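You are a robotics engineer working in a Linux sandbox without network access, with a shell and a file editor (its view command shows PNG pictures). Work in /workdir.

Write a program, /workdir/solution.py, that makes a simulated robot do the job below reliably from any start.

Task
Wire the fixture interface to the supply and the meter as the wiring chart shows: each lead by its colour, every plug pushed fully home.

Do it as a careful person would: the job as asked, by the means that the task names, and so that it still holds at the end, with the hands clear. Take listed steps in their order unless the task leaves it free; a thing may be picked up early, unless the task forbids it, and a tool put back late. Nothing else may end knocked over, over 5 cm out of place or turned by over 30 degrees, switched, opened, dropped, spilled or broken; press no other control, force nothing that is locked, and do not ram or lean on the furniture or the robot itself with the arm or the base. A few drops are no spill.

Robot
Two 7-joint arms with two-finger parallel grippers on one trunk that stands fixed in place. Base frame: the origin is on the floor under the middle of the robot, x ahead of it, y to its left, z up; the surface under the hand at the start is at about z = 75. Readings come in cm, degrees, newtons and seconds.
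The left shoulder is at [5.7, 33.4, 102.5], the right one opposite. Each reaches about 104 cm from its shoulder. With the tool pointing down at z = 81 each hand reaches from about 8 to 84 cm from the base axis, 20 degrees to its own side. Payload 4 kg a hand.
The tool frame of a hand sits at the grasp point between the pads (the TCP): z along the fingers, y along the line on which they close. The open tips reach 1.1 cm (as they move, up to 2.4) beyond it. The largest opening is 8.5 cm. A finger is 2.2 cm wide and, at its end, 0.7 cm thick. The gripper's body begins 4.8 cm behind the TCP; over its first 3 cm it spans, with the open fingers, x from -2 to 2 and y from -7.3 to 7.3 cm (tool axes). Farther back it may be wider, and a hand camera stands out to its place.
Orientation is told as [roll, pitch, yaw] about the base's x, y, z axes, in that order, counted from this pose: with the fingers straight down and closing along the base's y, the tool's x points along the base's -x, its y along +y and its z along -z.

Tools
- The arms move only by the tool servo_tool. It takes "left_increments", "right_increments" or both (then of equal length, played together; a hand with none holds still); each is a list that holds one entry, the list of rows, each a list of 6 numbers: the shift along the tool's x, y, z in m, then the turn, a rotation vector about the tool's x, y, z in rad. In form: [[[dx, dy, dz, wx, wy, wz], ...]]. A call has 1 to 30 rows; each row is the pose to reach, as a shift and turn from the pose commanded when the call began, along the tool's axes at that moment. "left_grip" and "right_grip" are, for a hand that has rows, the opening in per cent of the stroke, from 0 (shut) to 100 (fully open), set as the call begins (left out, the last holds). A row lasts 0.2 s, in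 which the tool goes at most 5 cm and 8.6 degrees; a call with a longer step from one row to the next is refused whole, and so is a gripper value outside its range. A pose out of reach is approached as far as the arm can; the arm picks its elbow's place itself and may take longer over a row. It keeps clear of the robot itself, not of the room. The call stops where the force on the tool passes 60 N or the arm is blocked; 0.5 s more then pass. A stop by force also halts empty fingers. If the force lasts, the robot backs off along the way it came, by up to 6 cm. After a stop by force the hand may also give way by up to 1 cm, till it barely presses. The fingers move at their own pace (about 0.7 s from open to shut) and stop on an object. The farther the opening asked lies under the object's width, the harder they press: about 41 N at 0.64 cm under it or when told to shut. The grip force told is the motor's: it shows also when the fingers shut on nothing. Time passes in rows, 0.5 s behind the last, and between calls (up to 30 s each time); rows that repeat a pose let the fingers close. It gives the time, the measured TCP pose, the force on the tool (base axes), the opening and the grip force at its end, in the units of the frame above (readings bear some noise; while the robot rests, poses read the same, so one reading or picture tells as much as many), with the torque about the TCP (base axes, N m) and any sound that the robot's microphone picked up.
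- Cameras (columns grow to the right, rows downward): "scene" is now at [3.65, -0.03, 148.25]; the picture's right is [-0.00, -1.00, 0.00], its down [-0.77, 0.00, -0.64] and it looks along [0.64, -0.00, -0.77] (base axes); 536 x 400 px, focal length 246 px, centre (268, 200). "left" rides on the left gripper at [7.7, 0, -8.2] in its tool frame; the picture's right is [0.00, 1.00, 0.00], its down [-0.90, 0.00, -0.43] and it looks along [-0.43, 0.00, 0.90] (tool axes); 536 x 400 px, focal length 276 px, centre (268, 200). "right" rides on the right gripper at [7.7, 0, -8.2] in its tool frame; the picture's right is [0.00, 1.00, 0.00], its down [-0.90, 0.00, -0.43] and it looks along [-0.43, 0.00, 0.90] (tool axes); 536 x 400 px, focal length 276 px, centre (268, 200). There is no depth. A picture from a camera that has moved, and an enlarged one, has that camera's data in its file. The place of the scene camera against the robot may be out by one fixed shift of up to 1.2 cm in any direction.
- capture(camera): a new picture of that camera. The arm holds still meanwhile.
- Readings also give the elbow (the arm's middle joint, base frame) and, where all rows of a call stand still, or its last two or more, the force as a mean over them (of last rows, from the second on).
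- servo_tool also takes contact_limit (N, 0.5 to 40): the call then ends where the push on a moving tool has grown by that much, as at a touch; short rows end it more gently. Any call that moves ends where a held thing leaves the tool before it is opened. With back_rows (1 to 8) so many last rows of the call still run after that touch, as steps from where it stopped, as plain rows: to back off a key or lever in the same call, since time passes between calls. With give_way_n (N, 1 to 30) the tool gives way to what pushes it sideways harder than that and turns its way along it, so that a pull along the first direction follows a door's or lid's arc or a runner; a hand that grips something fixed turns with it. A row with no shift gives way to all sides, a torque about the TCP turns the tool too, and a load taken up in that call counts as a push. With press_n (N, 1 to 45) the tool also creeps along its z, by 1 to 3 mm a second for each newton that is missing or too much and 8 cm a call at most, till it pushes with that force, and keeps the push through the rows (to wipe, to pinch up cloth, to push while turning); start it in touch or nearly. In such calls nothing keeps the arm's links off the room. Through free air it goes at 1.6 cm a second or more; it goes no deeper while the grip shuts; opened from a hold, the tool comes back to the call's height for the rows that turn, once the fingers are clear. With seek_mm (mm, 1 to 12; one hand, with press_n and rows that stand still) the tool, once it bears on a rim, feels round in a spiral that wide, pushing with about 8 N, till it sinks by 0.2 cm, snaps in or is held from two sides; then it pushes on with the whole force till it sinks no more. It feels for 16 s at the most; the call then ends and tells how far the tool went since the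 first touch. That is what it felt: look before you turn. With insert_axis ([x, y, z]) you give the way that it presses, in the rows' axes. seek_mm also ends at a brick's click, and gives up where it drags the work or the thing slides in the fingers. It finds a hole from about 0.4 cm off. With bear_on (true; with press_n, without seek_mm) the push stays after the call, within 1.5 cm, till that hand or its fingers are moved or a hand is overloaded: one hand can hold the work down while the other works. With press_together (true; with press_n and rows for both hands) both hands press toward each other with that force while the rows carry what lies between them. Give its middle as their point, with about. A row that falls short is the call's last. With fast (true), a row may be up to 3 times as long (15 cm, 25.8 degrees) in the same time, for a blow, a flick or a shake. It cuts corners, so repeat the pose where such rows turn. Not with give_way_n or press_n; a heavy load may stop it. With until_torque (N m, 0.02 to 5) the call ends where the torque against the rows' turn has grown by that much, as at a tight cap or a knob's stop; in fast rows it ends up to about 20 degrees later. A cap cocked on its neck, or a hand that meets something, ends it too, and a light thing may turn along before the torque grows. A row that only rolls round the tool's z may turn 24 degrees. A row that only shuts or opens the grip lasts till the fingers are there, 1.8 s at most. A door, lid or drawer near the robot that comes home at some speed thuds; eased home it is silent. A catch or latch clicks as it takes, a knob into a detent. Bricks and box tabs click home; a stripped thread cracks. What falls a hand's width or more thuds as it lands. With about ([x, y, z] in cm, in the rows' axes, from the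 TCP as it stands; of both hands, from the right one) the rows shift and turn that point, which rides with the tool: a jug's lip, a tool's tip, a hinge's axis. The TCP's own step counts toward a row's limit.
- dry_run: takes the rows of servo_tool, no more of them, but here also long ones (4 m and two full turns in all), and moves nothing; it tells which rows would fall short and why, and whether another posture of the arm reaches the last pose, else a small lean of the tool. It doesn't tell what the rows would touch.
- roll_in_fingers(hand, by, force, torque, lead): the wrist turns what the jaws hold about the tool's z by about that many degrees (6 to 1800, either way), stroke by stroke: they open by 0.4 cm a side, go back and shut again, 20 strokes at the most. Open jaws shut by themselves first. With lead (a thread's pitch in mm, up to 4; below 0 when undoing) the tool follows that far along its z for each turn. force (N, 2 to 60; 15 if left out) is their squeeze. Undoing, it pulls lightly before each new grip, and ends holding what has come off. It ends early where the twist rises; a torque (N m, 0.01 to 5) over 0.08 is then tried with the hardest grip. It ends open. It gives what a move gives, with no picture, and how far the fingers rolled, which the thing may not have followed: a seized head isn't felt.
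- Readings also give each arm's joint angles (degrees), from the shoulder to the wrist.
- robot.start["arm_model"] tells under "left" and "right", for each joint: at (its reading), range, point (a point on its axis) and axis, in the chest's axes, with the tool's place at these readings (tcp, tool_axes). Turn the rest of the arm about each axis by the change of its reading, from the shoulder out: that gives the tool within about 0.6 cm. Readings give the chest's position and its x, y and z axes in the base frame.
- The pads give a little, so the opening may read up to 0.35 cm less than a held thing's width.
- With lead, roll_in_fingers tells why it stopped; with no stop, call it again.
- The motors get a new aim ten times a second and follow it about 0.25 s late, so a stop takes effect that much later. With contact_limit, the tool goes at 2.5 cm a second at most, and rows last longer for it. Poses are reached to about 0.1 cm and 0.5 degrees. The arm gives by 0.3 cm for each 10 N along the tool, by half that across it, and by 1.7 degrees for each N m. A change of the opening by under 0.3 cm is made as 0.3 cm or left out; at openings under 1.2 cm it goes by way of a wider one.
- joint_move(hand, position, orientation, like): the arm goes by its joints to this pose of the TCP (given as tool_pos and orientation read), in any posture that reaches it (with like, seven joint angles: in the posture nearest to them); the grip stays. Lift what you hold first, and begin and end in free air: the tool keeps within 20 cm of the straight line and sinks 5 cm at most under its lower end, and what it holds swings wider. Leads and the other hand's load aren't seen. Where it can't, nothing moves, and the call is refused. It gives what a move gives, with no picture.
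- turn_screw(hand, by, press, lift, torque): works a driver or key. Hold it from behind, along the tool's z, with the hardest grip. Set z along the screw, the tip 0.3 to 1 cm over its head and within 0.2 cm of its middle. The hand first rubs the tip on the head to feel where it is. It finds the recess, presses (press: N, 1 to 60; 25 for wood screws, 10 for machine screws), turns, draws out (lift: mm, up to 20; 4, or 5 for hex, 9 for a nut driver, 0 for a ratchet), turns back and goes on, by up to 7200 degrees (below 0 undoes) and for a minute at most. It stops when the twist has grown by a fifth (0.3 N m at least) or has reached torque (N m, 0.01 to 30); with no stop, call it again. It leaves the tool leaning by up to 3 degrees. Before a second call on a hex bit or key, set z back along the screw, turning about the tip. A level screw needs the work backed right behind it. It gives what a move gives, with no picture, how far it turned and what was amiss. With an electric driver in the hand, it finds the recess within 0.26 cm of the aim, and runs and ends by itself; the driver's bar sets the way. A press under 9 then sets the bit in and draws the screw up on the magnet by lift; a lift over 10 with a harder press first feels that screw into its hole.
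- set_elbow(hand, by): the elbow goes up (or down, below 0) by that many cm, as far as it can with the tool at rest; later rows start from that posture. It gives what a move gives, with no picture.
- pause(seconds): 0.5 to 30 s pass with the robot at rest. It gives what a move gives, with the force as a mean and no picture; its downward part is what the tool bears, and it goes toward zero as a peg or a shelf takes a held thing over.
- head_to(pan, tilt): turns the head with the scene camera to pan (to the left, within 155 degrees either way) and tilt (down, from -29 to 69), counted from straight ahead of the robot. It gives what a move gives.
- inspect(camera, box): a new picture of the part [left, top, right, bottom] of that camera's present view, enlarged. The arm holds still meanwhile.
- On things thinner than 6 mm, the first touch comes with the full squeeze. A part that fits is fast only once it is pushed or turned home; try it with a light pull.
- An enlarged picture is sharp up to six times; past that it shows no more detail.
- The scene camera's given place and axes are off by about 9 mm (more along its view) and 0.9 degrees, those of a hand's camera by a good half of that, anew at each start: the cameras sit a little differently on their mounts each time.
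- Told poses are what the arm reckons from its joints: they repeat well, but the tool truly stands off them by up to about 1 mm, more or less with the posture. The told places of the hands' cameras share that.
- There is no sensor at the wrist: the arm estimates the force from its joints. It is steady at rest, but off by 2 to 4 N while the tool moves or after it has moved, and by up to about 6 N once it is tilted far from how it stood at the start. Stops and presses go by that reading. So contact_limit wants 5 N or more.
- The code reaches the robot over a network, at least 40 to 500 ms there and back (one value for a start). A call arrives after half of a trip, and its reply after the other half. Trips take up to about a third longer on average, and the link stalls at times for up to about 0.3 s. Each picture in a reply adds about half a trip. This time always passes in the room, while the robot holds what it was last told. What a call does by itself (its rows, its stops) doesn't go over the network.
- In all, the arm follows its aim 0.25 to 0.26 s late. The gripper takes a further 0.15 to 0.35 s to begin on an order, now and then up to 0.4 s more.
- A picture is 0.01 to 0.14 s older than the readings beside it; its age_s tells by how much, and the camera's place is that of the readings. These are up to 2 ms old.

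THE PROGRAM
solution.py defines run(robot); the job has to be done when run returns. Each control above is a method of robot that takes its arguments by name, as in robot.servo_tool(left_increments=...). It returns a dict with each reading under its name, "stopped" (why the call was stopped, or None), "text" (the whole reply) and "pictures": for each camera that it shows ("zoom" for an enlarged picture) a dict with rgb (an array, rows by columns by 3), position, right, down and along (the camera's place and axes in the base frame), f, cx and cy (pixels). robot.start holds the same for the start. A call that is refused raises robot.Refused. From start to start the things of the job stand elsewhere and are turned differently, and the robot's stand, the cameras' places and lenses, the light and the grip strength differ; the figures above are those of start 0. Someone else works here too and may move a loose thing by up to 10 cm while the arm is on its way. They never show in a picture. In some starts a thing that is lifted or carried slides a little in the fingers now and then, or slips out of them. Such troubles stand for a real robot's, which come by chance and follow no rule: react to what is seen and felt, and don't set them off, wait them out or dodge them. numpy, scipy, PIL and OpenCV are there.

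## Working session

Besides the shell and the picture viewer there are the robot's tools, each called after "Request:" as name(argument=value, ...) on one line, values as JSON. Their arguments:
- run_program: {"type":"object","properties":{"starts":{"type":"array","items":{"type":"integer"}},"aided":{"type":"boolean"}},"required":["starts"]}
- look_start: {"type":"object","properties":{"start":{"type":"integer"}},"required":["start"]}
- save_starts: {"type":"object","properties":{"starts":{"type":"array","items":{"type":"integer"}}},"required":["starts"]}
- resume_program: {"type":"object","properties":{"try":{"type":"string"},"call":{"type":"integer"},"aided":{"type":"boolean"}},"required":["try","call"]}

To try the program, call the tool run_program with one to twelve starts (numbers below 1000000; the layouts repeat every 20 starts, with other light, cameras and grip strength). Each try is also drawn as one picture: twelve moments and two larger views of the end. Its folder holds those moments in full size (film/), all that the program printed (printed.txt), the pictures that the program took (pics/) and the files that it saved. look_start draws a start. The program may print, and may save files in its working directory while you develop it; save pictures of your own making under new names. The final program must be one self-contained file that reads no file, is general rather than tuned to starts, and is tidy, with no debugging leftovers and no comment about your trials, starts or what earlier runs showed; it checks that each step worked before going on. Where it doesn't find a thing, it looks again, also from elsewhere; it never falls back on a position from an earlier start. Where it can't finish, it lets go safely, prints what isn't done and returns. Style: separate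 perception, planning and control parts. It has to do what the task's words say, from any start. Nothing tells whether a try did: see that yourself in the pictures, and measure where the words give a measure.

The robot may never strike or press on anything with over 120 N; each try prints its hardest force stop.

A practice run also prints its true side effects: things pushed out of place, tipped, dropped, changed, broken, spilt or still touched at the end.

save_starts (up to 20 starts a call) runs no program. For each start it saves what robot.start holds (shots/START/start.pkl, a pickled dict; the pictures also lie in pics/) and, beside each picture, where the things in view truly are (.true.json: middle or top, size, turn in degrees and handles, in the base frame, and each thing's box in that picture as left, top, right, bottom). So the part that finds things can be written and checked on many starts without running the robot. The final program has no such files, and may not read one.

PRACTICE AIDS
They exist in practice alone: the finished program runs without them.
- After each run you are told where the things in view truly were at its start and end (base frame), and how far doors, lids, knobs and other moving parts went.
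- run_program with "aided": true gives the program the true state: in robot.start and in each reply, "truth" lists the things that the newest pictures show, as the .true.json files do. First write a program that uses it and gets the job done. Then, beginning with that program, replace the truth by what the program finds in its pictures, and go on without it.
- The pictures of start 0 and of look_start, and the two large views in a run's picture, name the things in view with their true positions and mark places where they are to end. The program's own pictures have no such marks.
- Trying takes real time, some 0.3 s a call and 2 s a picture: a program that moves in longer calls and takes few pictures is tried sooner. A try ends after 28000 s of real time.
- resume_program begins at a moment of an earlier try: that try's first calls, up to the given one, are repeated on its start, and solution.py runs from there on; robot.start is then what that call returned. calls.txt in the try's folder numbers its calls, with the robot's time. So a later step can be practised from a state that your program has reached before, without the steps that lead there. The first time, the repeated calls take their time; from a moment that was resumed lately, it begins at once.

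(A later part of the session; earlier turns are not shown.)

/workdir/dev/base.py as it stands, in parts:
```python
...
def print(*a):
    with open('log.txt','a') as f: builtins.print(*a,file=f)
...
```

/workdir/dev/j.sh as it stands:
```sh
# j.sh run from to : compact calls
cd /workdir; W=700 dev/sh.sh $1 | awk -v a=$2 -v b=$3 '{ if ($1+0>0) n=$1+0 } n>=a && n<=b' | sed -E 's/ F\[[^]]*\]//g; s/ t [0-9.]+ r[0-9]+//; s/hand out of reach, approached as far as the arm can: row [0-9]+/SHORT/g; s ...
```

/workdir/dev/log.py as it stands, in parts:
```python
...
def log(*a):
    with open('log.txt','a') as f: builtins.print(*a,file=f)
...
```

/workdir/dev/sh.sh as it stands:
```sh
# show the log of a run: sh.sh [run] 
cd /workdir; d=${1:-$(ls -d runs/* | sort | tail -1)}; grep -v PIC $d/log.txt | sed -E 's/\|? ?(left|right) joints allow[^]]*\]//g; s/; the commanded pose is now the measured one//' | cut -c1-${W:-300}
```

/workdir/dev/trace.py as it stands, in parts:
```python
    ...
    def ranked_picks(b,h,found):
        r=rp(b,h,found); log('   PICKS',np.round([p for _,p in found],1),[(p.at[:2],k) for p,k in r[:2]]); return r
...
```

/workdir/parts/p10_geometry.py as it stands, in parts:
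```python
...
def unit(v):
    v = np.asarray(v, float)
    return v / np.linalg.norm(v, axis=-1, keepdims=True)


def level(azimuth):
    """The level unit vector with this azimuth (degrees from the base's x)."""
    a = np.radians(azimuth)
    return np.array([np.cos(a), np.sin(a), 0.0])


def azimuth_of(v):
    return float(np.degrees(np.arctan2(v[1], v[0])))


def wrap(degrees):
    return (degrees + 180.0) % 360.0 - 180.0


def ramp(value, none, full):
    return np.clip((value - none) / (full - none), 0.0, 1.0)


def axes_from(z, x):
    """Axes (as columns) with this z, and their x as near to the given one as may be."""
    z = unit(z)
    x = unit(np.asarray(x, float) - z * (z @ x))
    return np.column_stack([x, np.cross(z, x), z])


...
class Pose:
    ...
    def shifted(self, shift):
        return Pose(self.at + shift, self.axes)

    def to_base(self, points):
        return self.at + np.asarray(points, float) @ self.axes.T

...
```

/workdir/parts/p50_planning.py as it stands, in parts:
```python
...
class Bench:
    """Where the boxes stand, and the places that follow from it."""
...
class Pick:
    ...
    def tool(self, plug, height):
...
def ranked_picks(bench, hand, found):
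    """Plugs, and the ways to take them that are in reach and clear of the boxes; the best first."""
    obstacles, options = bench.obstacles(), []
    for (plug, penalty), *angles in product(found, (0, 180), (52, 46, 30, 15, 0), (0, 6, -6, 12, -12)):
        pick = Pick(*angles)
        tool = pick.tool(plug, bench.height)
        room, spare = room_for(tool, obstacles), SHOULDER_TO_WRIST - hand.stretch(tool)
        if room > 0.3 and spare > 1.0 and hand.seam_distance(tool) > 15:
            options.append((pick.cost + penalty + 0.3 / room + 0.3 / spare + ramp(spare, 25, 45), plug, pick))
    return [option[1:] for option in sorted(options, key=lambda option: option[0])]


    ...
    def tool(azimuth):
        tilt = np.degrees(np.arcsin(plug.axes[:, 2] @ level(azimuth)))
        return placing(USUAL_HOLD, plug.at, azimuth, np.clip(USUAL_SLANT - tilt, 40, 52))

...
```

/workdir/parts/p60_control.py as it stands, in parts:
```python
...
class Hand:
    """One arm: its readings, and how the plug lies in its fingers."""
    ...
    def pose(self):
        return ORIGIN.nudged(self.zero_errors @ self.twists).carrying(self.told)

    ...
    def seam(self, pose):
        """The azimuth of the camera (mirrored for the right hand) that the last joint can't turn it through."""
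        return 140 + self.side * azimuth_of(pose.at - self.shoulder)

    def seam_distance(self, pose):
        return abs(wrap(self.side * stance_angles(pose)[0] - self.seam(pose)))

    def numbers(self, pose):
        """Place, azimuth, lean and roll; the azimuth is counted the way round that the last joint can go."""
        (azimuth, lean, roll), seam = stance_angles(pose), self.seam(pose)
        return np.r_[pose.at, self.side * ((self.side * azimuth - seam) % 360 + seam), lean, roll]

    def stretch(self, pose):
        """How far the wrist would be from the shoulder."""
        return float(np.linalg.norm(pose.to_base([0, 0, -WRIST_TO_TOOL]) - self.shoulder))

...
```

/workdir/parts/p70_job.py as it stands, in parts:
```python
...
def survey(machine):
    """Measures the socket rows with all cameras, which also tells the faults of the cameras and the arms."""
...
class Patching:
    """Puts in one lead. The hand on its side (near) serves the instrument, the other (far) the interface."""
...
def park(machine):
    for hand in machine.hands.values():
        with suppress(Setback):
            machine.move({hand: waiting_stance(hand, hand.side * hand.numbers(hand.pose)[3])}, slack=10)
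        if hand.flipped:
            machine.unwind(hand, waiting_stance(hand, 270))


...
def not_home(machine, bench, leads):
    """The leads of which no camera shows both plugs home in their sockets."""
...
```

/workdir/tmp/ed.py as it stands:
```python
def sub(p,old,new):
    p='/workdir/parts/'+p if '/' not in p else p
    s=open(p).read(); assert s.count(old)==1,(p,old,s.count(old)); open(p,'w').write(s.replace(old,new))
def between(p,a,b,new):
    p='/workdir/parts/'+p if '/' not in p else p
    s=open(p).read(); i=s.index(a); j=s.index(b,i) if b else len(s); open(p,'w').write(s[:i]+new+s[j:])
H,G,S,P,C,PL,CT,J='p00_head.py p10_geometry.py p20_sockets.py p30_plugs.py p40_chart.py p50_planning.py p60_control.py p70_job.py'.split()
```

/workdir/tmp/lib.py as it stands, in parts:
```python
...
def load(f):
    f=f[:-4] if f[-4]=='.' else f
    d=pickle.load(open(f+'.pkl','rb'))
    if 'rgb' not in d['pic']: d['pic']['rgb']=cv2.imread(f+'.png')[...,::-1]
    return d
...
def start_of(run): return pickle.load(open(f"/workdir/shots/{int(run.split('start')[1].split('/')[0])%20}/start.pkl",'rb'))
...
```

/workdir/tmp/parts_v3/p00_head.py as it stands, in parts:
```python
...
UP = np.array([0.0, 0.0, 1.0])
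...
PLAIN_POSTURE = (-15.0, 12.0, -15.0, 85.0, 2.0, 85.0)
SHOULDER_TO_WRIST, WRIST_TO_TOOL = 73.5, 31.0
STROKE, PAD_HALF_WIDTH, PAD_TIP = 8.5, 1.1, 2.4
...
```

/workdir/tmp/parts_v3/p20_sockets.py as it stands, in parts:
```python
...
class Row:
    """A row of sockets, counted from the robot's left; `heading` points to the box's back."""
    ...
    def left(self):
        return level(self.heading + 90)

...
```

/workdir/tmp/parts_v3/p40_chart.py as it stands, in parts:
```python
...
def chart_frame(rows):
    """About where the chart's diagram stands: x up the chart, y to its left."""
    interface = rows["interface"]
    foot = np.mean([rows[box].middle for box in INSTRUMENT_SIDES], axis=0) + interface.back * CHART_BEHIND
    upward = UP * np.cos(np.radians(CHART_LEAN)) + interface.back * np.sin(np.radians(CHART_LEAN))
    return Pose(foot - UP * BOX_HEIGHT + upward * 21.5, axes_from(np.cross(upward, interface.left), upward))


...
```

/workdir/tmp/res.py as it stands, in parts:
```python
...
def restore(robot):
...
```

```bash
cd /workdir && cat tmp/p3.py; python - <<'E'
import json,glob
for n in (0,12):
  for c in('scene','left','right'):
    t=json.load(open(f'/workdir/shots/{n}/pics/000_{c}.true.json')); print(n,c,[x['name'].replace(' patch','') for x in t['things']])
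E
```

```text
exec(open('/workdir/tmp/ed.py').read())
# --- kinematics
between(G,'class Linkage:','class View:','''class Linkage:
    """The joints of an arm."""

    def __init__(self, start, name):
        model = start["arm_model"][name]
        chest = Pose(np.array(start["chest position"], float), np.array(start["chest axes"], float).T)
        self.angles, self.points = np.array(model["at"], float), chest.to_base(model["point"])
        self.axes = unit(np.array(model["axis"], float) @ chest.axes.T)
        self.tool = chest.carrying(Pose(np.array(model["tcp"], float), np.array(model["tool_axes"], float).T))

    def links(self, angles):
        """How each link, from the chest to the hand, is carried away from where the model has it."""
        links = [ORIGIN]
        for point, axis, change in zip(self.points, self.axes, np.radians(angles - self.angles)):
            turn = Rotation.from_rotvec(axis * change).as_matrix()
            links.append(links[-1].carrying(Pose(point - turn @ point, turn)))
        return links

    def tool_at(self, angles):
        return self.links(angles)[-1].carrying(self.tool)

    def twists(self, angles):
        """For each joint, the shift and turn (as for Pose.nudged at the origin) that a radian of it gives the hand."""
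        return np.array([np.r_[np.cross(link.to_base(point), link.axes @ axis), link.axes @ axis]
                         for link, point, axis in zip(self.links(angles), self.points, self.axes)])


''')
between(CT,'    def rising(self','    def way(self','')
sub(CT,'by=drop + 1)','by=min(drop + 1, 40))')
between(CT,'    def unwind(self','    def reaches(self','''    def unwind(self, hand, goal):
        """Takes a hand to an upright pose by its joints, if it can, which leaves the arm in its plain posture.

        A flipped wrist has to swing far out on its way, so it is led there in steps.
        """
        plain = np.r_[PLAIN_POSTURE, np.clip(hand.seam(goal) + 220 - hand.side * hand.numbers(goal)[3], -170, 170)]
        steps = np.linspace(hand.angles, plain, 6 if hand.flipped else 2)[1:-1]
        for pose, angles in [(hand.linkage.tool_at(angles), angles) for angles in steps] + [(goal, plain)]:
            orientation = Rotation.from_matrix(pose.axes * [-1, 1, -1]).as_euler("xyz", degrees=True)
            with suppress(Setback):
                self.call("joint_move", hand=hand.name, position=pose.at.tolist(), orientation=orientation.tolist(),
                          like=angles.tolist())

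''')
# --- outline: what lies outside the picture bears nothing out
sub(P,'''    seen = (facing[:, 1] * outward >= 0) & ~merged & view.shows(points)
''','''    seen = (facing[:, 1] * outward >= 0) & ~merged & view.shows(points)
''')
sub(P,'''    return Sighting(guess.nudged(state[:6]), quality)
''','''    plug = guess.nudged(state[:6])
    shown = max(view.shows(plug.to_base(OUTLINE[0])).mean() for view in views)
    return Sighting(plug, quality * float(ramp(shown, 0.5, 0.9)))
''')
sub(P,'''    for pixel, rise, azimuth in product(find_blobs(view, colour, expected, 4), (-3, 0, 3), (0, 30, 60)):''',
'''    for pixel, rise, azimuth in product(find_blobs(view, colour, expected, 5), (0, 2.5), (0, 30, 60)):''')
sub(H,'HANGING_SPREAD = np.array([3.0, 3.0, 3.0,','HANGING_SPREAD = np.array([3.0, 3.0, 1.5,')
sub(H,'BENCH_GUESS, STRIP_AHEAD = 75.0, 10.8','BENCH_GUESS = 75.0')
sub(H,'CATCH_AZIMUTH = 205\n','')
# --- planning
sub(PL,'min(self.pitch, 52 + np.degrees(np.arcsin(plug.axes[2, 2])))','min(self.pitch, 60 + np.degrees(np.arcsin(plug.axes[2, 2])))')
sub(PL,'''        return (52 - self.pitch) / 30 + abs(self.roll) / 5 if ready else 3 + self.turn / 180 + abs(self.roll) / 4
''','''        return abs(self.roll) / 5 + ((52 - self.pitch) / 30 if ready else 3 + self.turn / 180 * (1 + self.pitch / 30))
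''')
sub(PL,'''        room = min(obstacle.distance(tool.to_base(HAND_SHAPE)).min() for obstacle in obstacles)
        spare = SHOULDER_TO_WRIST - hand.stretch(tool)
''','''        room, spare = room_for(tool, obstacles), SHOULDER_TO_WRIST - hand.stretch(tool)
''')
sub(PL,'0.3 / room + 0.3 / spare, plug, pick))','0.3 / room + 0.3 / spare + ramp(spare, 25, 45), plug, pick))')
sub(PL,'''def ranked_picks(''','''def room_for(tool, obstacles, shape=HAND_SHAPE):
    return min(obstacle.distance(tool.to_base(shape)).min() for obstacle in obstacles)


def ranked_picks(''')
between(PL,'def ready_for_socket(','def placing(','''def ready_for_socket(bench, hold, socket, azimuth):
    """Whether a held plug can be pushed home: firmly gripped, at a fit slant, and with the hand clear of the boxes."""
    slant = np.radians(slant_of(hold))
    along, across = hold.at @ hold.axes[:, 2], hold.at @ [-np.cos(slant), 0, np.sin(slant)]
    finger_tips = PAD_TIP * np.cos(slant) + PAD_HALF_WIDTH * np.sin(slant) - 0.2
    home = holding(hold, azimuth, socket - UP * PIN_LENGTH, TIP)
    return 25 < slant_of(hold) < 55 and 0.4 < across < 2.35 and finger_tips + 0.15 < along + BODY_LENGTH / 2 < 3.9 \\
        and room_for(home, bench.boxes(), HAND_SHAPE[HAND_SHAPE[:, 2] < -4]) > 0.02


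''')
sub(PL,'''def dangling(hold, place, azimuth):
    """The upright tool pose from which the other plug of the held lead hangs at a place."""
    pin = stance([0, 0, 0], azimuth).carrying(hold).axes[:, 2]''','''def dangling(hold, place, azimuth, lean=0.0):
    """The tool pose from which the other plug of the held lead hangs at a place."""
    pin = stance([0, 0, 0], azimuth, lean).carrying(hold).axes[:, 2]''')
sub(PL,'* out, azimuth, 0)','* out, azimuth, lean)')
sub(PL,'''    tools = [tool(usual + turn) for turn in sorted(np.linspace(-leeway, leeway, 9), key=lambda turn: abs(turn - square))]
''','''    turns = sorted(np.linspace(-leeway, leeway, 9), key=lambda turn: abs(turn - square))
    tools = [tool(usual + turn) for turn in turns]
''')
# --- the job
sub(J,'''        self.tried_plugs, self.plugged_in = [], False
''','''        self.tried_plugs, self.setbacks, self.plugged_in = [], 0, False

    def other(self, hand):
        return self.far if hand is self.near else self.near

    def holders(self):
        return [hand for hand in self.hands if hand.hold]
''')
sub(J,'''                self.regroup()
            if self.plugged_in:''','''                self.setbacks += 1
                self.regroup()
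            if self.plugged_in:''')
between(J,'    def advance(self):','    # --- from the bench into','''    def advance(self):
        """Takes the lead as far as its sockets, or till a plug is let go because it lies badly in the fingers."""
        if not self.holders():
            self.pick_up()
        if len(self.holders()) == 1:
            self.catch(self.other(*self.holders()))
        for hand in (self.near, self.far):
            if not (15 < slant_of(hand.hold) < 65 and self.measure_hold(hand)
                    and ready_for_socket(self.bench, hand.hold, self.socket(hand), self.azimuth(hand))):
                return self.let_hang(hand)
        return self.plug_in()

''')
between(J,'    # --- the other plug, hanging','    # --- both plugs into','''    # --- a hanging plug into the free hand

    def catch_azimuth(self, hand):
        return self.side * (450 if hand is self.near else 205)

    def dangling_stance(self, hand):
        """Where a hand holds the lead up for the other; the far one has to lean to reach there."""
        azimuth, lean = (410, 0) if hand is self.near else (220, 22)
        return hand.within_reach(dangling(hand.hold, self.place, self.side * azimuth, lean))

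    def hoist(self, hand, goal):
        """Lifts the lead till its other plug is clear of everything, and only then carries it."""
        if not hand.is_at(goal):
            azimuth, lean, _ = stance_angles(hand.pose)
            across, back = self.bench.place_of(hand.pose.at)
            top = np.r_[hand.pose.at[:2], self.place[2] + HANGING_LENGTH - 3 + 6 * (abs(across) < 18 and back > -6)]
            self.machine.move({hand: hand.within_reach(stance(top, azimuth, max(lean, -15)))}, pace=0.6, slack=4)
            if hand.flipped:
                self.machine.unwind(hand, waiting_stance(hand, 360))
            self.machine.move({hand: goal}, pace=0.7, slack=2)

    def let_hang(self, hand):
        """A hand lets go of its plug near where it will hang from the other."""
        machine, holder = self.machine, self.other(hand)
        machine.move(self.meeting(-4 if hand is self.near else 4), pace=0.7, slack=2.5)
        machine.move({hand: backed_off(placing(hand.hold.at, self.place, self.catch_azimuth(hand), 45), 3, 4)},
                     pace=0.6, slack=3)
        machine.move({holder: self.dangling_stance(holder)}, pace=0.6, slack=2)
        machine.let_go([hand], CATCH_OPENING)
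        machine.move({hand: backed_off(hand.pose, 7)}, pace=0.4, slack=4)

    def watch_hanging(self, hand):
        """Looks down at the hanging plug till it is at rest; gives the last view and the plug's pose."""
        machine, away = self.machine, self.side * (-1 if hand is self.near else 1)
        for turn, lean in np.roll([(15, 25), (0, 10), (25, 35)], -self.setbacks, axis=0):
            tool = machine.viewing(hand, self.place, self.catch_azimuth(hand) + away * turn, lean, 28)
            if hand.pose.gap(tool)[0] > 25:
                machine.move({hand: backed_off(tool, 8, 3)}, openings={hand: CATCH_OPENING}, slack=6)
            machine.move({hand: tool}, openings={hand: CATCH_OPENING}, slack=10)
            places, misses = [], 0
            while misses < 4 and len(places) < 24:
                machine.wait(0.5 + 0.25 * (len(places) % 2))
                view = machine.look(hand.name, self.place, 8)
                seen = find_hanging(view, self.colour, self.place)
                if seen.quality < SURE:
                    misses += 1
                    continue
                places.append(seen.pose.at)
                if len(places) >= 3 and np.ptp(view.project(places[-3:]), axis=0).max() \\
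                        * view.pixel_size(seen.pose.at) < 0.15:
                    return view, seen.pose
        raise Setback("the other plug isn't seen to hang at rest")

    def catch(self, hand):
        """The other hand holds the lead up, and this one takes the plug that hangs from it."""
        machine, holder, azimuth = self.machine, self.other(hand), self.catch_azimuth(hand)
        self.hoist(holder, self.dangling_stance(holder))
        above, plug = self.watch_hanging(hand)
        machine.move({hand: backed_off(catching(hand, plug, azimuth), 7)}, slack=2)
        views = [above, machine.look(hand.name, plug.at, 5)]
        upright = Pose(plug.at, axes_from(-UP, plug.axes[:, 0]))
        seen = best_of(fit_plug(views, self.colour, upright.shifted(unit(plug.at - above.at) * farther),
                                HANGING_SPREAD, hand.fingers()) for farther in np.linspace(-2.4, 2.4, 7))
        if seen.quality < SURE:
            raise Setback("the hanging plug isn't where it was seen")
        machine.move({hand: catching(hand, seen.pose, azimuth)}, pace=0.4)
        machine.grip(hand, seen.pose)
        machine.move({hand: hand.pose.shifted(UP * 5)}, pace=0.4, slack=3)

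''')
sub(J,'machine, looker = self.machine, self.far if shown is self.near else self.near','machine, looker = self.machine, self.other(shown)')
between(J,'    def regroup(self):','def park(','''    def regroup(self):
        """Gets the hands up and clear as far as they will go, with whatever they still hold."""
        machine, height, holders = self.machine, self.bench.height, self.holders()
        empty = [hand for hand in self.hands if hand not in holders]
        if holders and min(hand.pose.at[2] for hand in holders) < height + 18:
            with suppress(Setback):
                for rise, pace in ((3, 0.15), (11, 0.6)):
                    machine.travel({hand: hand.pose.shifted(UP * rise) for hand in holders}, pace)
        for hand in empty:
            with suppress(Setback):
                machine.set_fingers({hand: max(hand.width, PICK_OPENING)})
                if hand.pose.at[2] < height + 30:
                    machine.travel({hand: backed_off(hand.pose, 6 * (hand.pose.at[2] > height + 6), 2)}, pace=0.4)
                    machine.travel({hand: hand.pose.shifted(UP * max(4, height + 25 - hand.pose.at[2]))}, pace=1.0)
        for hand in empty:
            with suppress(Setback):
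                self.stand_by([hand])
            machine.unwind(hand, self.waiting_stance(hand))
        for hand in holders if empty else ():
            if hand.flipped or hand.elbow_drop()[1] > 45:
                with suppress(Setback):
                    machine.travel({hand: hand.pose.shifted(UP * max(0, height + 36 - hand.pose.at[2]))}, pace=0.6)
                machine.unwind(hand, waiting_stance(hand, 360))

    def free_spot(self):
        """Where beside the boxes a plug can be laid, pin inward, so that it is easy to take."""
        bench = self.bench
        view = self.machine.look("scene", bench.beside(self.side, 27, 4), 18)
        spots = [Pose(bench.beside(self.side, across, back), axes_from(-self.side * bench.interface.left, UP))
                 .shifted(UP * BODY_WIDTH / 2) for across in (23, 26) for back in np.arange(-5, 16, 1.5)]
        picks = ranked_picks(bench, self.near, [(spot, 25 * crowding(view, self.colour, spot)) for spot in spots])
        return picks[0][0] if picks else spots[4]

    def lay_down(self):
        """The near hand takes the lead, if it is held at all, and lays it out on the bench."""
        machine, hand = self.machine, self.near
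        if self.far.hold:
            if not hand.hold:
                self.catch(hand)
            self.let_hang(self.far)
        if not hand.hold:
            return
        self.stand_by([self.far])
        self.hoist(hand, self.dangling_stance(hand))
        spot = self.free_spot()
        azimuth, outward = azimuth_of(spot.axes[:, 2] * slant_of(hand.hold)), -spot.axes[:, 2]
        first, low = spot.at + outward * 16, laying(hand.hold, spot.at - UP * BODY_WIDTH / 2, azimuth)
        machine.move({hand: dangling(hand.hold, first + UP * 10, azimuth)}, pace=0.7, slack=2)
        machine.wait(3)
        machine.move({hand: dangling(hand.hold, first + UP * 1.5, azimuth)}, pace=0.4, slack=2)
        machine.move({hand: low.shifted(UP * 14 + outward * 2)}, pace=0.4, slack=3)
        machine.move({hand: low.shifted(UP * 2)}, pace=0.4, slack=2, contact_limit=20)
        machine.travel({hand: low}, pace=0.2, contact_limit=12)
        machine.let_go([hand], PICK_OPENING)
        machine.move({hand: hand.pose.shifted(UP * 22)}, pace=0.6, slack=6)

    def give_up(self):
        """Leaves the lead on the bench, and the hands empty and aside."""
        for _ in range(3):
            with suppress(Setback):
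                self.lay_down()
            self.regroup()
        for hand in self.holders():
            with suppress(Setback):
                low = placing(USUAL_HOLD, self.place - UP * 6, self.catch_azimuth(hand), 40)
                self.machine.travel({hand: low}, pace=0.4, contact_limit=12)
            with suppress(Setback):
                self.machine.let_go([hand], PICK_OPENING)
            self.regroup()


''')
sub('/workdir/dev/trace.py',"{ready_for_socket(h.hold,47 if h is self.near else 55)}","{ready_for_socket(self.bench,h.hold,self.socket(h),self.azimuth(h))}")
sub('/workdir/dev/trace.py',"'grip_standing','take_out'): wrapm(n)","'grip_standing','free_spot','give_up'): wrapm(n)")
0 scene ['yellow lead', 'yellow plug', 'yellow plug', 'red lead', 'red plug', 'red plug', 'orange lead', 'orange plug', 'orange plug', 'black lead', 'black plug', 'black plug', 'blue lead', 'blue plug', 'blue plug', 'green lead']
0 left ['yellow lead', 'yellow plug', 'yellow plug', 'red lead', 'red plug', 'red plug', 'orange lead', 'orange plug', 'orange plug', 'black lead', 'black plug', 'black plug', 'blue lead', 'blue plug', 'blue plug', 'green lead']
0 right ['yellow lead', 'yellow plug', 'yellow plug', 'red lead', 'red plug', 'red plug', 'orange lead', 'orange plug', 'orange plug', 'black lead', 'black plug', 'black plug', 'blue lead', 'blue plug', 'blue plug', 'green lead']
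12 scene ['yellow lead', 'yellow plug', 'yellow plug', 'red lead', 'red plug', 'red plug', 'orange lead', 'orange plug', 'orange plug', 'black lead', 'black plug', 'black plug', 'blue lead', 'blue plug', 'blue plug', 'green lead']
12 left ['yellow lead', 'yellow plug', 'yellow plug', 'red lead', 'red plug', 'red plug', 'orange lead', 'orange plug', 'orange plug', 'black lead', 'black plug', 'black plug', 'blue lead', 'blue plug', 'blue plug', 'green lead']
12 right ['yellow lead', 'yellow plug', 'yellow plug', 'red lead', 'red plug', 'red plug', 'orange lead', 'orange plug', 'orange plug', 'black lead', 'black plug', 'black plug', 'blue lead', 'blue plug', 'blue plug', 'green lead']
```

```bash
cd /workdir && cat > tmp/p5.py <<'E'
exec(open('/workdir/tmp/ed.py').read())
sub(H,'SHOULDER_TO_WRIST, WRIST_TO_TOOL = 73.5, 31.0','UPPER_ARM, FOREARM, WRIST_TO_TOOL = 42.1, 31.4, 31.0\nSHOULDER_TO_WRIST, LAST_JOINT_END = UPPER_ARM + FOREARM, 175.0')
between(CT,'    def seam_distance(self','    def numbers(self','')
sub(CT,'''    def stretch(self, pose):''','''    def last_joint(self, pose):
        """About how the last joint stands at an upright pose."""
        return self.seam(pose) + 220 - self.side * self.numbers(pose)[3]

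    def wrist_room(self, pose):
        """By how many degrees, with the elbow up, the wrist is off straight and the last joint off its end."""
        arm, fingers = pose.to_base([0, 0, -WRIST_TO_TOOL]) - self.shoulder, pose.axes[:, 2]
        along = (UPPER_ARM ** 2 - FOREARM ** 2 + arm @ arm) / (2 * np.linalg.norm(arm))
        forearm = unit(arm - axes_from(arm, UP) @ [np.sqrt(max(UPPER_ARM ** 2 - along ** 2, 0)), 0, along])
        last, about = self.side * (azimuth_of(forearm @ pose.axes) - 180 * 0), self.last_joint(pose)
        return min(LAST_JOINT_END - abs(about + wrap(last - about)), np.degrees(np.arccos(forearm @ fingers)))

    def stretch(self, pose):''')
sub(CT,'np.clip(hand.seam(goal) + 220 - hand.side * hand.numbers(goal)[3], -170, 170)','np.clip(hand.last_joint(goal), -170, 170)')
sub(CT,'6 if hand.flipped else 2','24 if hand.flipped else 2')
E
python tmp/p5.py; cat > tmp/t13.py <<'E'
exec(open('/workdir/tmp/lib.py').read())
import re
st=start_of('start32/'); H={h:Hand(st,h,s) for h,s in(('left',1),('right',-1))}
rows=[]
for l in open('/workdir/runs/032_start33/log.txt'):
    for m in re.finditer(r'([LR]) \[([^]]*)\] \[([^]]*)\] F\[[^]]*\] w\S+ J\[([^]]*)\]',l):
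        h=H['left' if m[1]=='L' else 'right']; p=Pose(np.array(eval(m[2])),Rotation.from_euler('xyz',eval(m[3]),degrees=True).as_matrix()*[-1,1,-1]); J=eval(m[4])
        arm=p.to_base([0,0,-31])-h.shoulder; along=(UPPER_ARM**2-FOREARM**2+arm@arm)/(2*np.linalg.norm(arm))
        f=unit(arm-axes_from(arm,UP)@[np.sqrt(max(UPPER_ARM**2-along**2,0)),0,along])
        rows.append((h.side,J[5],J[6],np.degrees(np.arccos(f@p.axes[:,2])),azimuth_of(f@p.axes),h.last_joint(p),h.wrist_room(p)))
print(np.array(rows)[::22].round(0))
E
python tmp/t13.py
```

```text
[[   1.   84.  135.   85. -137.  137.  -48.]
 [  -1.   84.  -76.   85.  -83.  -83.   85.]
 [   1.   73.  -76.   66.   84. -118. -101.]
 [   1.  101.  120.  102. -120.   99.  -65.]
 [   1.   63.  -62.   56.   69. -115. -116.]
 [   1.   20.  176.   52.  178.   54.   -3.]
 [   1.   57.  -65.   56.   67. -115. -118.]
 [   1.   94.  -51.   93.   62.  -62.   93.]
 [   1.   65.  -52.   56.   60. -112.   56.]
 [   1.   51.  142.   50. -150.  161.  -35.]
 [   1.   35.   74.   42.  -66.  128. -119.]
 [   1.   61.  109.   67.  -99.  126.  -86.]
 [  -1.   84.  -73.   84.  -78.  -78.   84.]
 [   1.  -31.  125.   28.  -10.  172. -175.]
 [  -1.   76.  -49.   70.  -56.  -95.   70.]
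 [  -1.   84.  151.   84.  150.  106.  -35.]
 [   1.   22.   89.   38.  -63.  133. -122.]]
```

```bash
cd /workdir && sed -i 's/last, about = self.side \* (azimuth_of(forearm @ pose.axes) - 180 \* 0), /last, about = -self.side * azimuth_of(forearm @ pose.axes), /' parts/p60_control.py && cat > tmp/t13.py <<'E'
exec(open('/workdir/tmp/lib.py').read())
import re
st=start_of('start32/'); H={h:Hand(st,h,s) for h,s in(('left',1),('right',-1))}
for run in sorted(glob.glob('/workdir/runs/032_*')):
  tag=''; out=[]; prev={}
  for l in open(run+'/log.txt'):
    if l.startswith('>>'): tag=l[3:].strip()
    for m in re.finditer(r'([LR]) \[([^]]*)\] \[([^]]*)\] F\[[^]]*\] w\S+ J\[([^]]*)\]',l):
        h=H['left' if m[1]=='L' else 'right']; p=Pose(np.array(eval(m[2])),Rotation.from_euler('xyz',eval(m[3]),degrees=True).as_matrix()*[-1,1,-1]); J=eval(m[4])
        if (J[5]<0)!=(prev.get(h.name,[0]*7)[5]<0): out.append(f"  {l.split()[0]} {l.split()[1]} {tag} {m[1]} {m[2]} {m[3]} {prev[h.name]} -> {J} room {h.wrist_room(p):.0f}")
        prev[h.name]=J
  print(run[-12:]); print('\n'.join(out[:8]))
E
python tmp/t13.py
```

```text
/032_start20

/032_start21
  430 servo purple watch_hanging L 44.78,-16.73,87.41 0.3,-39.9,-45.2 (53, 25, -2, 88, 10, 42, 159) -> (65, 36, 14, 107, 25, -3, 142) room 7
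  432 servo purple watch_hanging L 49.8,-21.89,87.51 0.2,-39.9,-45.2 (65, 36, 14, 107, 25, -3, 142) -> (56, 42, 4, 92, 28, 6, 143) room 8
/032_start22

/032_start23
  121 servo orange watch_hanging R 46.87,13.01,87.22 0.3,-40.2,45.2 (48, 23, -7, 91, 13, 41, 157) -> (59, 35, 13, 111, 36, -7, 137) room 6
  123 servo orange watch_hanging R 51.42,17.62,87.71 -0.3,-40.4,45.0 (59, 35, 13, 111, 36, -7, 137) -> (51, 40, 3, 98, 39, 2, 136) room 4
  301 servo green search R 43.26,-32.12,79.97 0.9,51.9,-127.7 (-29, 36, 13, 135, -81, 60, 170) -> (-79, 70, -58, 135, -36, -3, 133) room -13
  372 servo green hoist right R 44.4,0.21,110.68 0.6,45.9,161.7 (22, 39, 9, 114, 100, -52, -27) -> (112, 34, 76, 90, 8, 58, -67) room 75
/032_start24
  267 servo yellow watch_hanging R 46.61,17.66,87.38 0.0,-40.1,44.9 (59, 28, 4, 83, 6, 44, 160) -> (61, 37, 11, 104, 23, -1, 145) room 6
  269 servo yellow watch_hanging R 51.47,22.6,87.59 -0.1,-40.8,44.9 (61, 37, 11, 104, 23, -1, 145) -> (55, 43, 4, 90, 25, 6, 146) room 8
  414 servo white watch_hanging L 46.3,-19.68,87.34 -0.1,-41.1,-44.8 (55, 31, -2, 78, 12, 46, 155) -> (65, 39, 14, 102, 32, -1, 134) room 7
  416 servo white watch_hanging L 51.54,-24.77,87.27 0.2,-40.5,-45.0 (65, 39, 14, 102, 32, -1, 134) -> (54, 45, 0, 85, 35, 10, 138) room 11
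/032_start27
  69 servo black watch_hanging R 48.27,10.52,86.88 -0.4,-39.5,30.2 (28, 23, -23, 93, 19, 40, 159) -> (73, 37, 29, 110, 42, -2, 111) room 15
  71 servo black watch_hanging R 53.9,13.83,87.42 0.1,-40.8,29.9 (73, 37, 29, 110, 42, -2, 111) -> (61, 40, 17, 99, 45, 3, 112) room 13
  117 servo orange watch_hanging R 48.07,10.38,87.49 -0.1,-40.1,30.2 (41, 22, -5, 93, 7, 39, 169) -> (73, 36, 29, 111, 23, -2, 131) room 15
  119 servo orange watch_hanging R 53.62,13.53,87.87 -0.2,-40.0,30.2 (73, 36, 29, 111, 23, -2, 131) -> (62, 40, 18, 99, 26, 4, 132) room 14
  135 servo orange push_home right R 58.21,-9.21,82.8 0.5,-38.7,0.0 (60, 40, 36, 114, 28, 0, 113) -> (61, 44, 38, 115, 27, -5, 112) room 22
  142 servo orange see_protrusion left R 50.24,-9.23,100.22 0.6,-38.6,-0.1 (68, 39, 39, 122, -1, -6, 139) -> (94, 21, 67, 116, 1, 21, 144) room 33
  168 servo red watch_hanging R 48.01,10.43,87.48 -0.1,-40.0,30.1 (47, 21, 3, 94, 1, 39, 174) -> (73, 36, 28, 111, 16, -2, 138) room 15
  170 servo red watch_hanging R 53.6,13.71,87.83 -0.4,-40.3,30.4 (73, 36, 28, 111, 16, -2, 138) -> (63, 40, 20, 99, 18, 4, 139) room 14
/032_start32
  153 servo red search L 42.71,22.51,79.95 0.0,52.0,114.6 (-20, 35, 3, 136, -84, 54, 170) -> (-63, 71, -58, 134, -42, -3, 139) room -11
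  483 servo yellow hoist left L 61.54,21.78,110.79 0.3,52.1,-132.1 (24, 19, 20, 125, 39, -20, -35) -> (78, 47, 84, 83, -5, 55, -57) room 73
/032_start33
  168 servo red watch_hanging R 46.68,12.9,87.45 0.1,-40.2,45.3 (50, 24, -4, 90, 11, 41, 159) -> (58, 34, 12, 111, 30, -7, 142) room 6
  170 servo red watch_hanging R 51.48,17.44,87.6 0.0,-40.9,44.9 (58, 34, 12, 111, 30, -7, 142) -> (52, 40, 4, 99, 33, 0, 141) room 3
  363 servo white watch_hanging L 43.37,-16.06,84.76 0.0,-46.6,-45.0 (59, 37, -1, 68, 11, 51, 154) -> (80, 43, 33, 117, 22, -23, 136) room 23
  367 servo white regroup L 39.16,-11.8,100.05 0.0,-46.6,-44.9 (86, 37, 38, 128, 19, -27, 139) -> (84, 16, 32, 119, 28, 0, 138) room 11
  381 servo white watch_hanging L 43.12,-15.84,85.13 0.1,-49.0,-45.4 (50, 38, -19, 67, 26, 54, 144) -> (87, 47, 45, 120, 28, -31, 125) room 28
  387 servo white regroup L 43.82,24.91,110.06 0.1,-0.2,20.2 (90, 16, 38, 122, 13, -4, 153) -> (60, 14, 64, 86, -13, 86, 163) room 28
/032_start34
  115 servo orange watch_hanging R 46.36,17.55,87.57 0.1,-40.2,45.3 (57, 28, 1, 82, 8, 44, 159) -> (61, 37, 11, 105, 26, -1, 144) room 6
  117 servo orange watch_hanging R 51.33,22.42,87.76 0.1,-40.6,44.9 (61, 37, 11, 105, 26, -1, 144) -> (54, 43, 3, 90, 28, 6, 145) room 8
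  147 servo red search L 37.71,25.34,80.0 -0.2,51.9,116.7 (-49, 36, -20, 143, -80, 40, 175) -> (-76, 77, -64, 142, -68, -12, 169) room -22
  152 servo red search L 37.71,25.32,85.47 0.1,52.0,116.6 (-68, 69, -46, 141, 43, -10, 62) -> (-77, 62, -66, 141, 38, 4, 54) room -6
  375 servo white watch_hanging L 43.17,-10.79,85.23 -0.2,-49.3,-44.9 (55, 31, -3, 79, 13, 46, 154) -> (80, 42, 38, 127, 21, -36, 139) room 34
  381 servo white regroup L 43.95,24.95,110.12 0.0,-0.1,19.9 (90, 11, 42, 129, 18, -8, 153) -> (62, 16, 68, 86, -15, 87, 166) room 28
  393 servo white watch_hanging L 43.51,-10.97,84.83 -0.1,-47.3,-44.7 (46, 32, -18, 78, 24, 48, 146) -> (79, 42, 37, 125, 24, -32, 137) room 29
  399 servo white regroup L 44.18,24.91,110.04 0.1,-0.2,19.6 (83, 11, 34, 126, 13, -3, 158) -> (59, 15, 63, 86, -13, 86, 164) room 27
/032_start35
  298 servo green search R 37.27,-21.77,80.02 -0.4,51.8,-109.7 (-33, 35, -8, 142, -80, 47, 175) -> (-67, 73, -60, 140, -72, -6, 173) room -18
  303 servo green search R 37.35,-21.43,85.83 0.0,39.5,-110.0 (-48, 56, -46, 141, 20, -8, 69) -> (-60, 45, -64, 139, 15, 6, 62) room 16
  317 servo green watch_hanging L 44.86,-14.76,85.77 0.1,-39.7,-45.4 (64, 24, 13, 89, 0, 41, 165) -> (63, 37, 14, 111, 20, -7, 149) room 9
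  321 servo green watch_hanging L 49.37,-19.3,91.19 0.0,-41.0,-44.8 (59, 41, 10, 99, 22, -1, 148) -> (55, 36, 4, 97, 24, 6, 148) room 8
  339 servo green hoist right R 33.62,10.66,79.87 -0.2,36.8,-90.2 (15, 24, -27, 120, -55, 21, 100) -> (8, 54, -51, 119, -59, -11, 116) room 27
  343 servo green hoist right R 33.64,10.66,99.88 0.4,36.8,-89.8 (23, 47, -27, 120, 42, -12, 8) -> (-6, 37, -75, 107, 31, 30, 11) room 37
  372 servo green watch_hanging L 44.46,-16.98,87.13 -0.5,-39.9,-39.7 (40, 26, -23, 88, 26, 44, 145) -> (73, 38, 23, 107, 53, -2, 105) room 11
  374 servo green watch_hanging L 49.22,-20.92,87.92 -0.4,-39.9,-39.6 (73, 38, 23, 107, 53, -2, 105) -> (57, 41, 2, 94, 55, 10, 112) room 12
/032_start36

/032_start37
  164 servo red watch_hanging R 44.32,10.2,87.69 0.3,-40.2,30.4 (41, 19, -9, 97, 12, 38, 161) -> (82, 35, 35, 116, 30, -4, 120) room 17
  166 servo red watch_hanging R 50.12,13.77,87.77 -0.3,-40.0,30.2 (82, 35, 35, 116, 30, -4, 120) -> (69, 38, 23, 103, 33, 3, 121) room 16
  418 servo white watch_hanging L 42.85,-21.64,84.56 -0.5,-45.4,-40.1 (54, 44, -18, 55, 27, 59, 144) -> (90, 49, 42, 106, 42, -14, 102) room 19
  423 servo white regroup L 38.22,-17.74,100.07 -0.5,-45.3,-40.1 (90, 40, 34, 116, 0, -13, 148) -> (96, 24, 40, 109, 6, 9, 149) room 20
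```

```bash
cd /workdir && cat > tmp/p6.py <<'E'
exec(open('/workdir/tmp/ed.py').read())
between(CT,'    def wrist_room(self','    def stretch(self','''    def wrist_room(self, pose):
        """How far (degrees) the last joint is from its end at any pose, with the elbow up."""
        arm, about = pose.to_base([0, 0, -WRIST_TO_TOOL]) - self.shoulder, self.last_joint(pose)
        along = (UPPER_ARM ** 2 - FOREARM ** 2 + arm @ arm) / (2 * np.linalg.norm(arm))
        forearm = arm - axes_from(arm, UP) @ [np.sqrt(max(UPPER_ARM ** 2 - along ** 2, 0)), 0, along]
        return LAST_JOINT_END - abs(about + wrap(-self.side * azimuth_of(forearm @ pose.axes) - about))

''')
sub(PL,'''        if room > 0.3 and spare > 1.0 and hand.seam_distance(tool) > 15:
            options.append((pick.cost + penalty + 0.3 / room + 0.3 / spare + ramp(spare, 25, 45), plug, pick))
''','''        wrist = min(hand.wrist_room(tool.shifted(UP * rise)) for rise in (0, 18))
        if room > 0.3 and spare > 1.0 and wrist > 3:
            options.append((pick.cost + penalty + 0.3 / room + 0.3 / spare + 4 / wrist, plug, pick))
''')
E
python tmp/p6.py; cat > tmp/t14.py <<'E'
exec(open('/workdir/tmp/lib.py').read())
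import collections; tot=collections.Counter()
for n in range(20):
    st=pickle.load(open(f'/workdir/shots/{n}/start.pkl','rb')); H={h:Hand(st,h,s) for h,s in(('left',1),('right',-1))}
    runs=[r for r in glob.glob('/workdir/runs/*/survey.pk') if int(r.split('start')[1].split('/')[0])%20==n]
    if not runs: print(n,'no survey'); continue
    _,rr=pickle.load(open(sorted(runs)[-1],'rb')); rows={k:Row(m,h,c) for k,m,h,c in rr}; b=Bench(rows,chart_frame(rows))
    T=json.load(open(f'/workdir/shots/{n}/pics/000_scene.true.json'))['things']; out=[]
    for c in('yellow','red','orange','black','blue'):
        pl=[Pose(np.array(t['centre'])+level(t['yaw']+90)*.29*0,axes_from(level(t['yaw']+90),UP)) for t in T if t['name']==c+' patch plug']
        h=H['right' if c=='blue' else 'left']; r=ranked_picks(b,h,[(p,0) for p in pl])
        p,k=r[0]; w=h.wrist_room(k.tool(p,b.height)); ready=not k.turn and k.pitch>=46; tot[ready]+=1
        out.append(f"{c} {p.at[:2].round()} az{azimuth_of(p.axes[:,2]):.0f} {k.turn},{k.pitch},{k.roll} w{w:.0f}"+('' if ready else ' !!'))
    print(n,' | '.join(out))
print(tot)
E
python tmp/t14.py
```

```text
0 yellow [68. 32.] az-101 0,52,0 w49 | red [52. 29.] az-93 0,52,0 w23 | orange [76. 30.] az-86 0,52,0 w62 | black [62. 30.] az-69 0,52,0 w30 | blue [ 68. -21.] az97 0,52,0 w46
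1 yellow [61. 31.] az-110 0,52,0 w37 | red [43. 32.] az-93 0,52,0 w12 | orange [72. 31.] az-82 0,52,0 w50 | black [53. 28.] az-87 0,52,0 w22 | blue [ 62. -24.] az78 0,52,0 w32
2 yellow [70. 24.] az-78 0,52,0 w45 | red [53. 21.] az-92 0,52,0 w23 | orange [83. 18.] az-69 0,52,0 w66 | black [61. 17.] az-84 0,52,0 w32 | blue [ 72. -29.] az82 0,52,0 w51
3 yellow [65. 17.] az-93 0,52,0 w42 | red [47. 12.] az-93 0,52,0 w14 | orange [73. 22.] az-72 0,52,0 w48 | black [57. 22.] az-79 0,52,0 w23 | blue [ 61. -34.] az112 0,52,0 w38
4 yellow [63. 26.] az-89 0,52,0 w37 | red [44. 22.] az-102 0,52,0 w15 | orange [66. 24.] az-92 0,52,0 w43 | black [54. 28.] az-78 0,52,0 w20 | blue [ 57. -27.] az108 0,52,0 w31
5 yellow [56. 23.] az-103 0,52,0 w30 | red [40. 23.] az-101 0,52,0 w9 | orange [68. 21.] az-60 0,52,0 w29 | black [48. 23.] az-88 0,52,0 w14 | blue [ 55. -31.] az83 0,52,0 w26
6 yellow [71. 34.] az-70 0,52,0 w47 | red [55. 31.] az-99 0,52,0 w29 | orange [76. 29.] az-98 0,46,12 w48 | black [63. 29.] az-86 0,52,0 w37 | blue [ 72. -22.] az81 0,52,0 w50
7 yellow [66. 18.] az-94 0,52,0 w44 | red [54. 16.] az-111 0,52,0 w31 | orange [77. 17.] az-97 0,46,6 w59 | black [63. 11.] az-89 0,52,0 w39 | blue [ 68. -38.] az102 0,52,-6 w44
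8 yellow [68. 23.] az-101 0,52,0 w48 | red [47. 14.] az-96 0,52,0 w16 | orange [75. 24.] az-91 0,52,0 w62 | black [57. 28.] az-115 0,52,0 w32 | blue [ 70. -25.] az87 0,52,0 w49
9 yellow [56. 22.] az-94 0,52,0 w29 | red [37. 25.] az-104 0,52,0 w7 | orange [74. 21.] az-70 0,52,0 w49 | black [48. 27.] az-75 0,52,0 w8 | blue [ 56. -30.] az78 0,52,0 w24
10 yellow [62. 32.] az-101 0,52,0 w38 | red [45. 29.] az-121 0,52,0 w17 | orange [76. 29.] az-91 0,52,6 w53 | black [57. 30.] az-96 0,52,0 w31 | blue [ 65. -26.] az70 0,52,0 w33
11 yellow [55. 21.] az-85 0,52,0 w23 | red [37. 19.] az-95 0,52,-6 w9 | orange [65. 20.] az-75 0,52,0 w34 | black [46. 18.] az-103 0,52,0 w17 | blue [ 57. -33.] az93 0,52,0 w31
12 yellow [66. 21.] az-80 0,52,0 w39 | red [47. 22.] az-66 0,46,-6 w14 | orange [71. 19.] az-89 0,52,0 w51 | black [58. 18.] az-79 0,52,0 w24 | blue [ 66. -30.] az85 0,52,0 w41
13 yellow [61. 22.] az-97 0,52,0 w36 | red [45. 19.] az-72 0,46,-6 w12 | orange [68. 22.] az-108 0,52,0 w50 | black [53. 17.] az-87 0,52,0 w20 | blue [ 60. -31.] az90 0,52,0 w35
14 yellow [62. 27.] az-103 0,52,0 w38 | red [42. 26.] az-63 0,46,-6 w3 | orange [66. 28.] az-99 0,52,0 w43 | black [53. 26.] az-103 0,52,0 w26 | blue [ 60. -28.] az100 0,52,0 w35
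15 yellow [56. 29.] az-108 0,52,0 w30 | red [33. 23.] az-107 0,46,0 w4 | orange [63. 32.] az-93 0,52,0 w39 | black [46. 29.] az-87 0,52,0 w14 | blue [ 57. -24.] az104 0,52,0 w31
16 yellow [58. 28.] az-90 0,52,0 w30 | red [38. 29.] az-74 0,46,-6 w9 | orange [68. 30.] az-85 0,52,0 w45 | black [48. 27.] az-99 0,52,0 w20 | blue [ 55. -20.] az102 0,52,0 w30
17 yellow [61. 18.] az-84 0,52,0 w32 | red [42. 12.] az-91 0,46,0 w6 | orange [70. 17.] az-73 0,52,0 w41 | black [50. 16.] az-88 0,52,0 w15 | blue [ 61. -36.] az76 0,52,0 w33
18 no survey
19 no survey
Counter({True: 90})
```

```bash
cd /workdir && sed -i 's/and wrist > 3:/and wrist > 5:/' parts/p50_planning.py && cat > dev/e9.py <<'E'
def dev_run(robot):
    m,b,leads=restore(robot); done=[leads[c] for c in('black','orange')]; p=Patching(m,b,leads['red'],done)
    m.left.hold=Pose(np.array([-.46,-.02,2.4]),axes_from([np.sin(.663),0,np.cos(.663)],[0,1,0]))
    log('RESULT',p.run(3)); done.append(leads['red']); park(m)
    log('NOTHOME',not_home(m,b,done))
E
sed -i 's/        self.give_up()\r//' parts/p70_job.py; dev/build.sh dev/log.py tmp/res.py dev/e9.py dev/trace.py
```

```text
1746 solution.py
```

Request:
resume_program(try="032_start32", call=159)

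```text
start 32: the program ran to its end; ended at 388 s after 68 calls; force stops 0; side effects: none; picture: runs/036_start32/film.png
truly, at the start (base frame, cm): yellow patch lead middle [62.6, 28.8, 75.3]; yellow patch plug middle [62.0, 19.9, 75.6], turned -170.0 degrees; yellow patch plug middle [66.1, 20.6, 75.6], turned -170.0 degrees; red patch lead middle [41.8, 29.5, 75.3]; red patch plug middle [43.5, 20.8, 75.6], turned -156.0 degrees; red patch plug middle [47.3, 22.5, 75.6], turned -156.0 degrees; orange patch lead middle [72.7, 27.8, 75.3]; orange patch plug middle [70.7, 19.1, 75.6], turned -179.0 degrees; orange patch plug middle [74.9, 19.2, 75.6], turned -179.0 degrees; black patch lead middle [54.3, 25.8, 75.3]; black patch plug middle [53.9, 16.9, 75.6], turned -169.0 degrees; black patch plug middle [58.0, 17.7, 75.6], turned -169.0 degrees; blue patch lead middle [62.9, -38.7, 75.3]; blue patch plug middle [61.5, -29.9, 75.6], turned -5.0 degrees; blue patch plug middle [65.7, -30.2, 75.6], turned -5.0 degrees; green patch lead middle [46.1, -36.1, 75.3]
truly, at the end (base frame, cm): yellow patch lead middle [62.6, 28.8, 75.3]; yellow patch plug middle [62.0, 19.9, 75.6], turned -170.0 degrees; yellow patch plug middle [66.1, 20.6, 75.6], turned -170.0 degrees; red patch lead middle [59.8, 3.9, 86.3]; red patch plug middle [65.6, 6.5, 80.9], turned -8.0 degrees; red patch plug middle [54.5, 9.3, 80.9], turned 90.0 degrees; orange patch lead middle [61.5, -3.4, 87.3]; orange patch plug middle [65.2, 3.1, 80.9], turned -7.0 degrees; orange patch plug middle [54.5, -4.3, 80.9], turned 90.0 degrees; black patch lead middle [59.1, 2.2, 88.8]; black patch plug middle [54.5, 5.9, 80.9], turned 180.0 degrees; black patch plug middle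 [64.8, -0.3, 80.9], turned -8.0 degrees; blue patch lead middle [62.9, -38.7, 75.3]; blue patch plug middle [61.5, -29.9, 75.6], turned -5.0 degrees; blue patch plug middle [65.7, -30.2, 75.6], turned -5.0 degrees; green patch lead middle [46.1, -36.1, 75.3]
```

```bash
cd /workdir && W=150 dev/j.sh runs/036_start32 0 27
```

```text
>> red catch right
>> red hoist left 
1 servo  L [42.63,22.41,110.77] [-0.2,14.8,115.1] w1.29/36 J[10,2,5,94,166,-75,-118]
2 joint {'hand': 'left'} L [46.55,19.04,112.53] [-4.6,23.9,111.8] w1.29/36 J[10,3,5,93,159,-68,-113] 
3 joint {'hand': 'left'} L [50.32,16.31,114.92] [-11.0,31.9,108.0] w1.29/36 J[9,3,4,93,152,-61,-107] 
4 joint {'hand': 'left'} L [54.13,14.45,117.85] [-18.7,39.1,103.8] w1.29/36 J[9,4,4,93,144,-54,-101] 
5 joint {'hand': 'left'} L [57.74,13.47,121.18] [-27.9,44.9,99.3] w1.29/35 J[8,4,4,92,137,-47,-96] 
6 joint {'hand': 'left'} L [61.16,13.53,124.7] [-37.8,49.0,94.9] w1.29/36 J[7,4,3,91,130,-41,-91] 
7 joint {'hand': 'left'} L [64.3,14.53,128.01] [-47.9,52.3,91.0] w1.29/36 J[7,5,3,91,123,-34,-85] 
8 joint {'hand': 'left'} L [67.04,16.43,131.01] [-57.5,54.9,88.5] w1.29/36 J[6,5,3,91,116,-27,-80] 
9 joint {'hand': 'left'} L [69.35,19.16,133.59] [-65.6,56.6,88.1] w1.29/36 J[6,5,2,90,109,-20,-75] 
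10 joint {'hand': 'left'} L [71.12,22.66,135.43] [-72.2,57.9,89.4] w1.29/36 J[5,6,2,90,101,-13,-68] 
11 joint {'hand': 'left'} L [72.45,26.47,136.44] [-75.2,59.1,93.7] w1.29/36 J[4,6,2,90,96,-6,-65] 
12 joint {'hand': 'left'} L [73.07,30.53,136.61] [-75.9,60.0,100.6] w1.29/35 J[0,7,-2,89,91,1,-61] 
13 joint {'hand': 'left'} L [73.16,34.62,136.01] [-73.2,61.0,110.1] w1.29/37 J[0,7,-3,89,82,7,-54] 
14 joint {'hand': 'left'} L [72.52,38.43,134.36] [-66.7,60.6,122.9] w1.29/36 J[-2,7,-4,89,72,14,-47] 
15 joint {'hand': 'left'} L [71.4,41.75,132.06] [-58.6,58.8,136.4] w1.29/36 J[-3,8,-5,88,65,22,-41] 
16 joint {'hand': 'left'} L [69.79,44.38,129.19] [-50.6,55.7,148.5] w1.29/36 J[-4,8,-5,88,59,28,-36] 
17 joint {'hand': 'left'} L [67.58,46.21,125.81] [-42.2,50.6,159.7] w1.29/36 J[-5,9,-7,87,50,36,-30] 
18 joint {'hand': 'left'} L [64.97,47.0,122.32] [-35.7,44.2,167.8] w1.29/35 J[-6,9,-7,87,44,43,-25] 
19 joint {'hand': 'left'} L [61.92,46.94,118.79] [-29.9,37.1,173.7] w1.29/36 J[-7,9,-8,87,37,49,-20] 
20 joint {'hand': 'left'} L [58.67,45.89,115.53] [-24.4,29.3,177.3] w1.29/36 J[-9,10,-9,87,30,56,-14] 
21 joint {'hand': 'left'} L [55.16,43.87,112.77] [-18.9,20.6,179.1] w1.29/36 J[-10,10,-10,86,23,64,-9] 
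22 joint {'hand': 'left'} L [51.68,41.21,110.76] [-13.1,12.8,179.1] w1.29/36 J[-11,11,-11,85,16,70,-4] 
23 joint {'hand': 'left'} L [48.03,38.0,109.52] [-6.5,5.1,177.3] w1.29/35 J[-12,11,-13,85,9,78,1] 
24 joint {'hand': 'left'} L [43.97,38.03,110.06] [0.1,-0.1,179.9] w1.29/36 J[-17,10,-11,85,1,84,5] 
25 servo  L [55.6,23.05,110.59] [-0.1,0.1,-130.2] w1.29/36 J[7,27,-6,59,3,93,-63]
>> red watch_hanging right
26 servo {'right_grip': 45.9} R [37.46,6.68,102.58] [-0.2,-25.2,39.9] w3.86/0 J[49,13,-7,101,13,42,155]
27 servo {'right_grip': 45.9} R [43.54,11.79,99.69] [0.2,-24.8,39.6] w3.86/0 J[47,24,-7,90,13,41,157]
```

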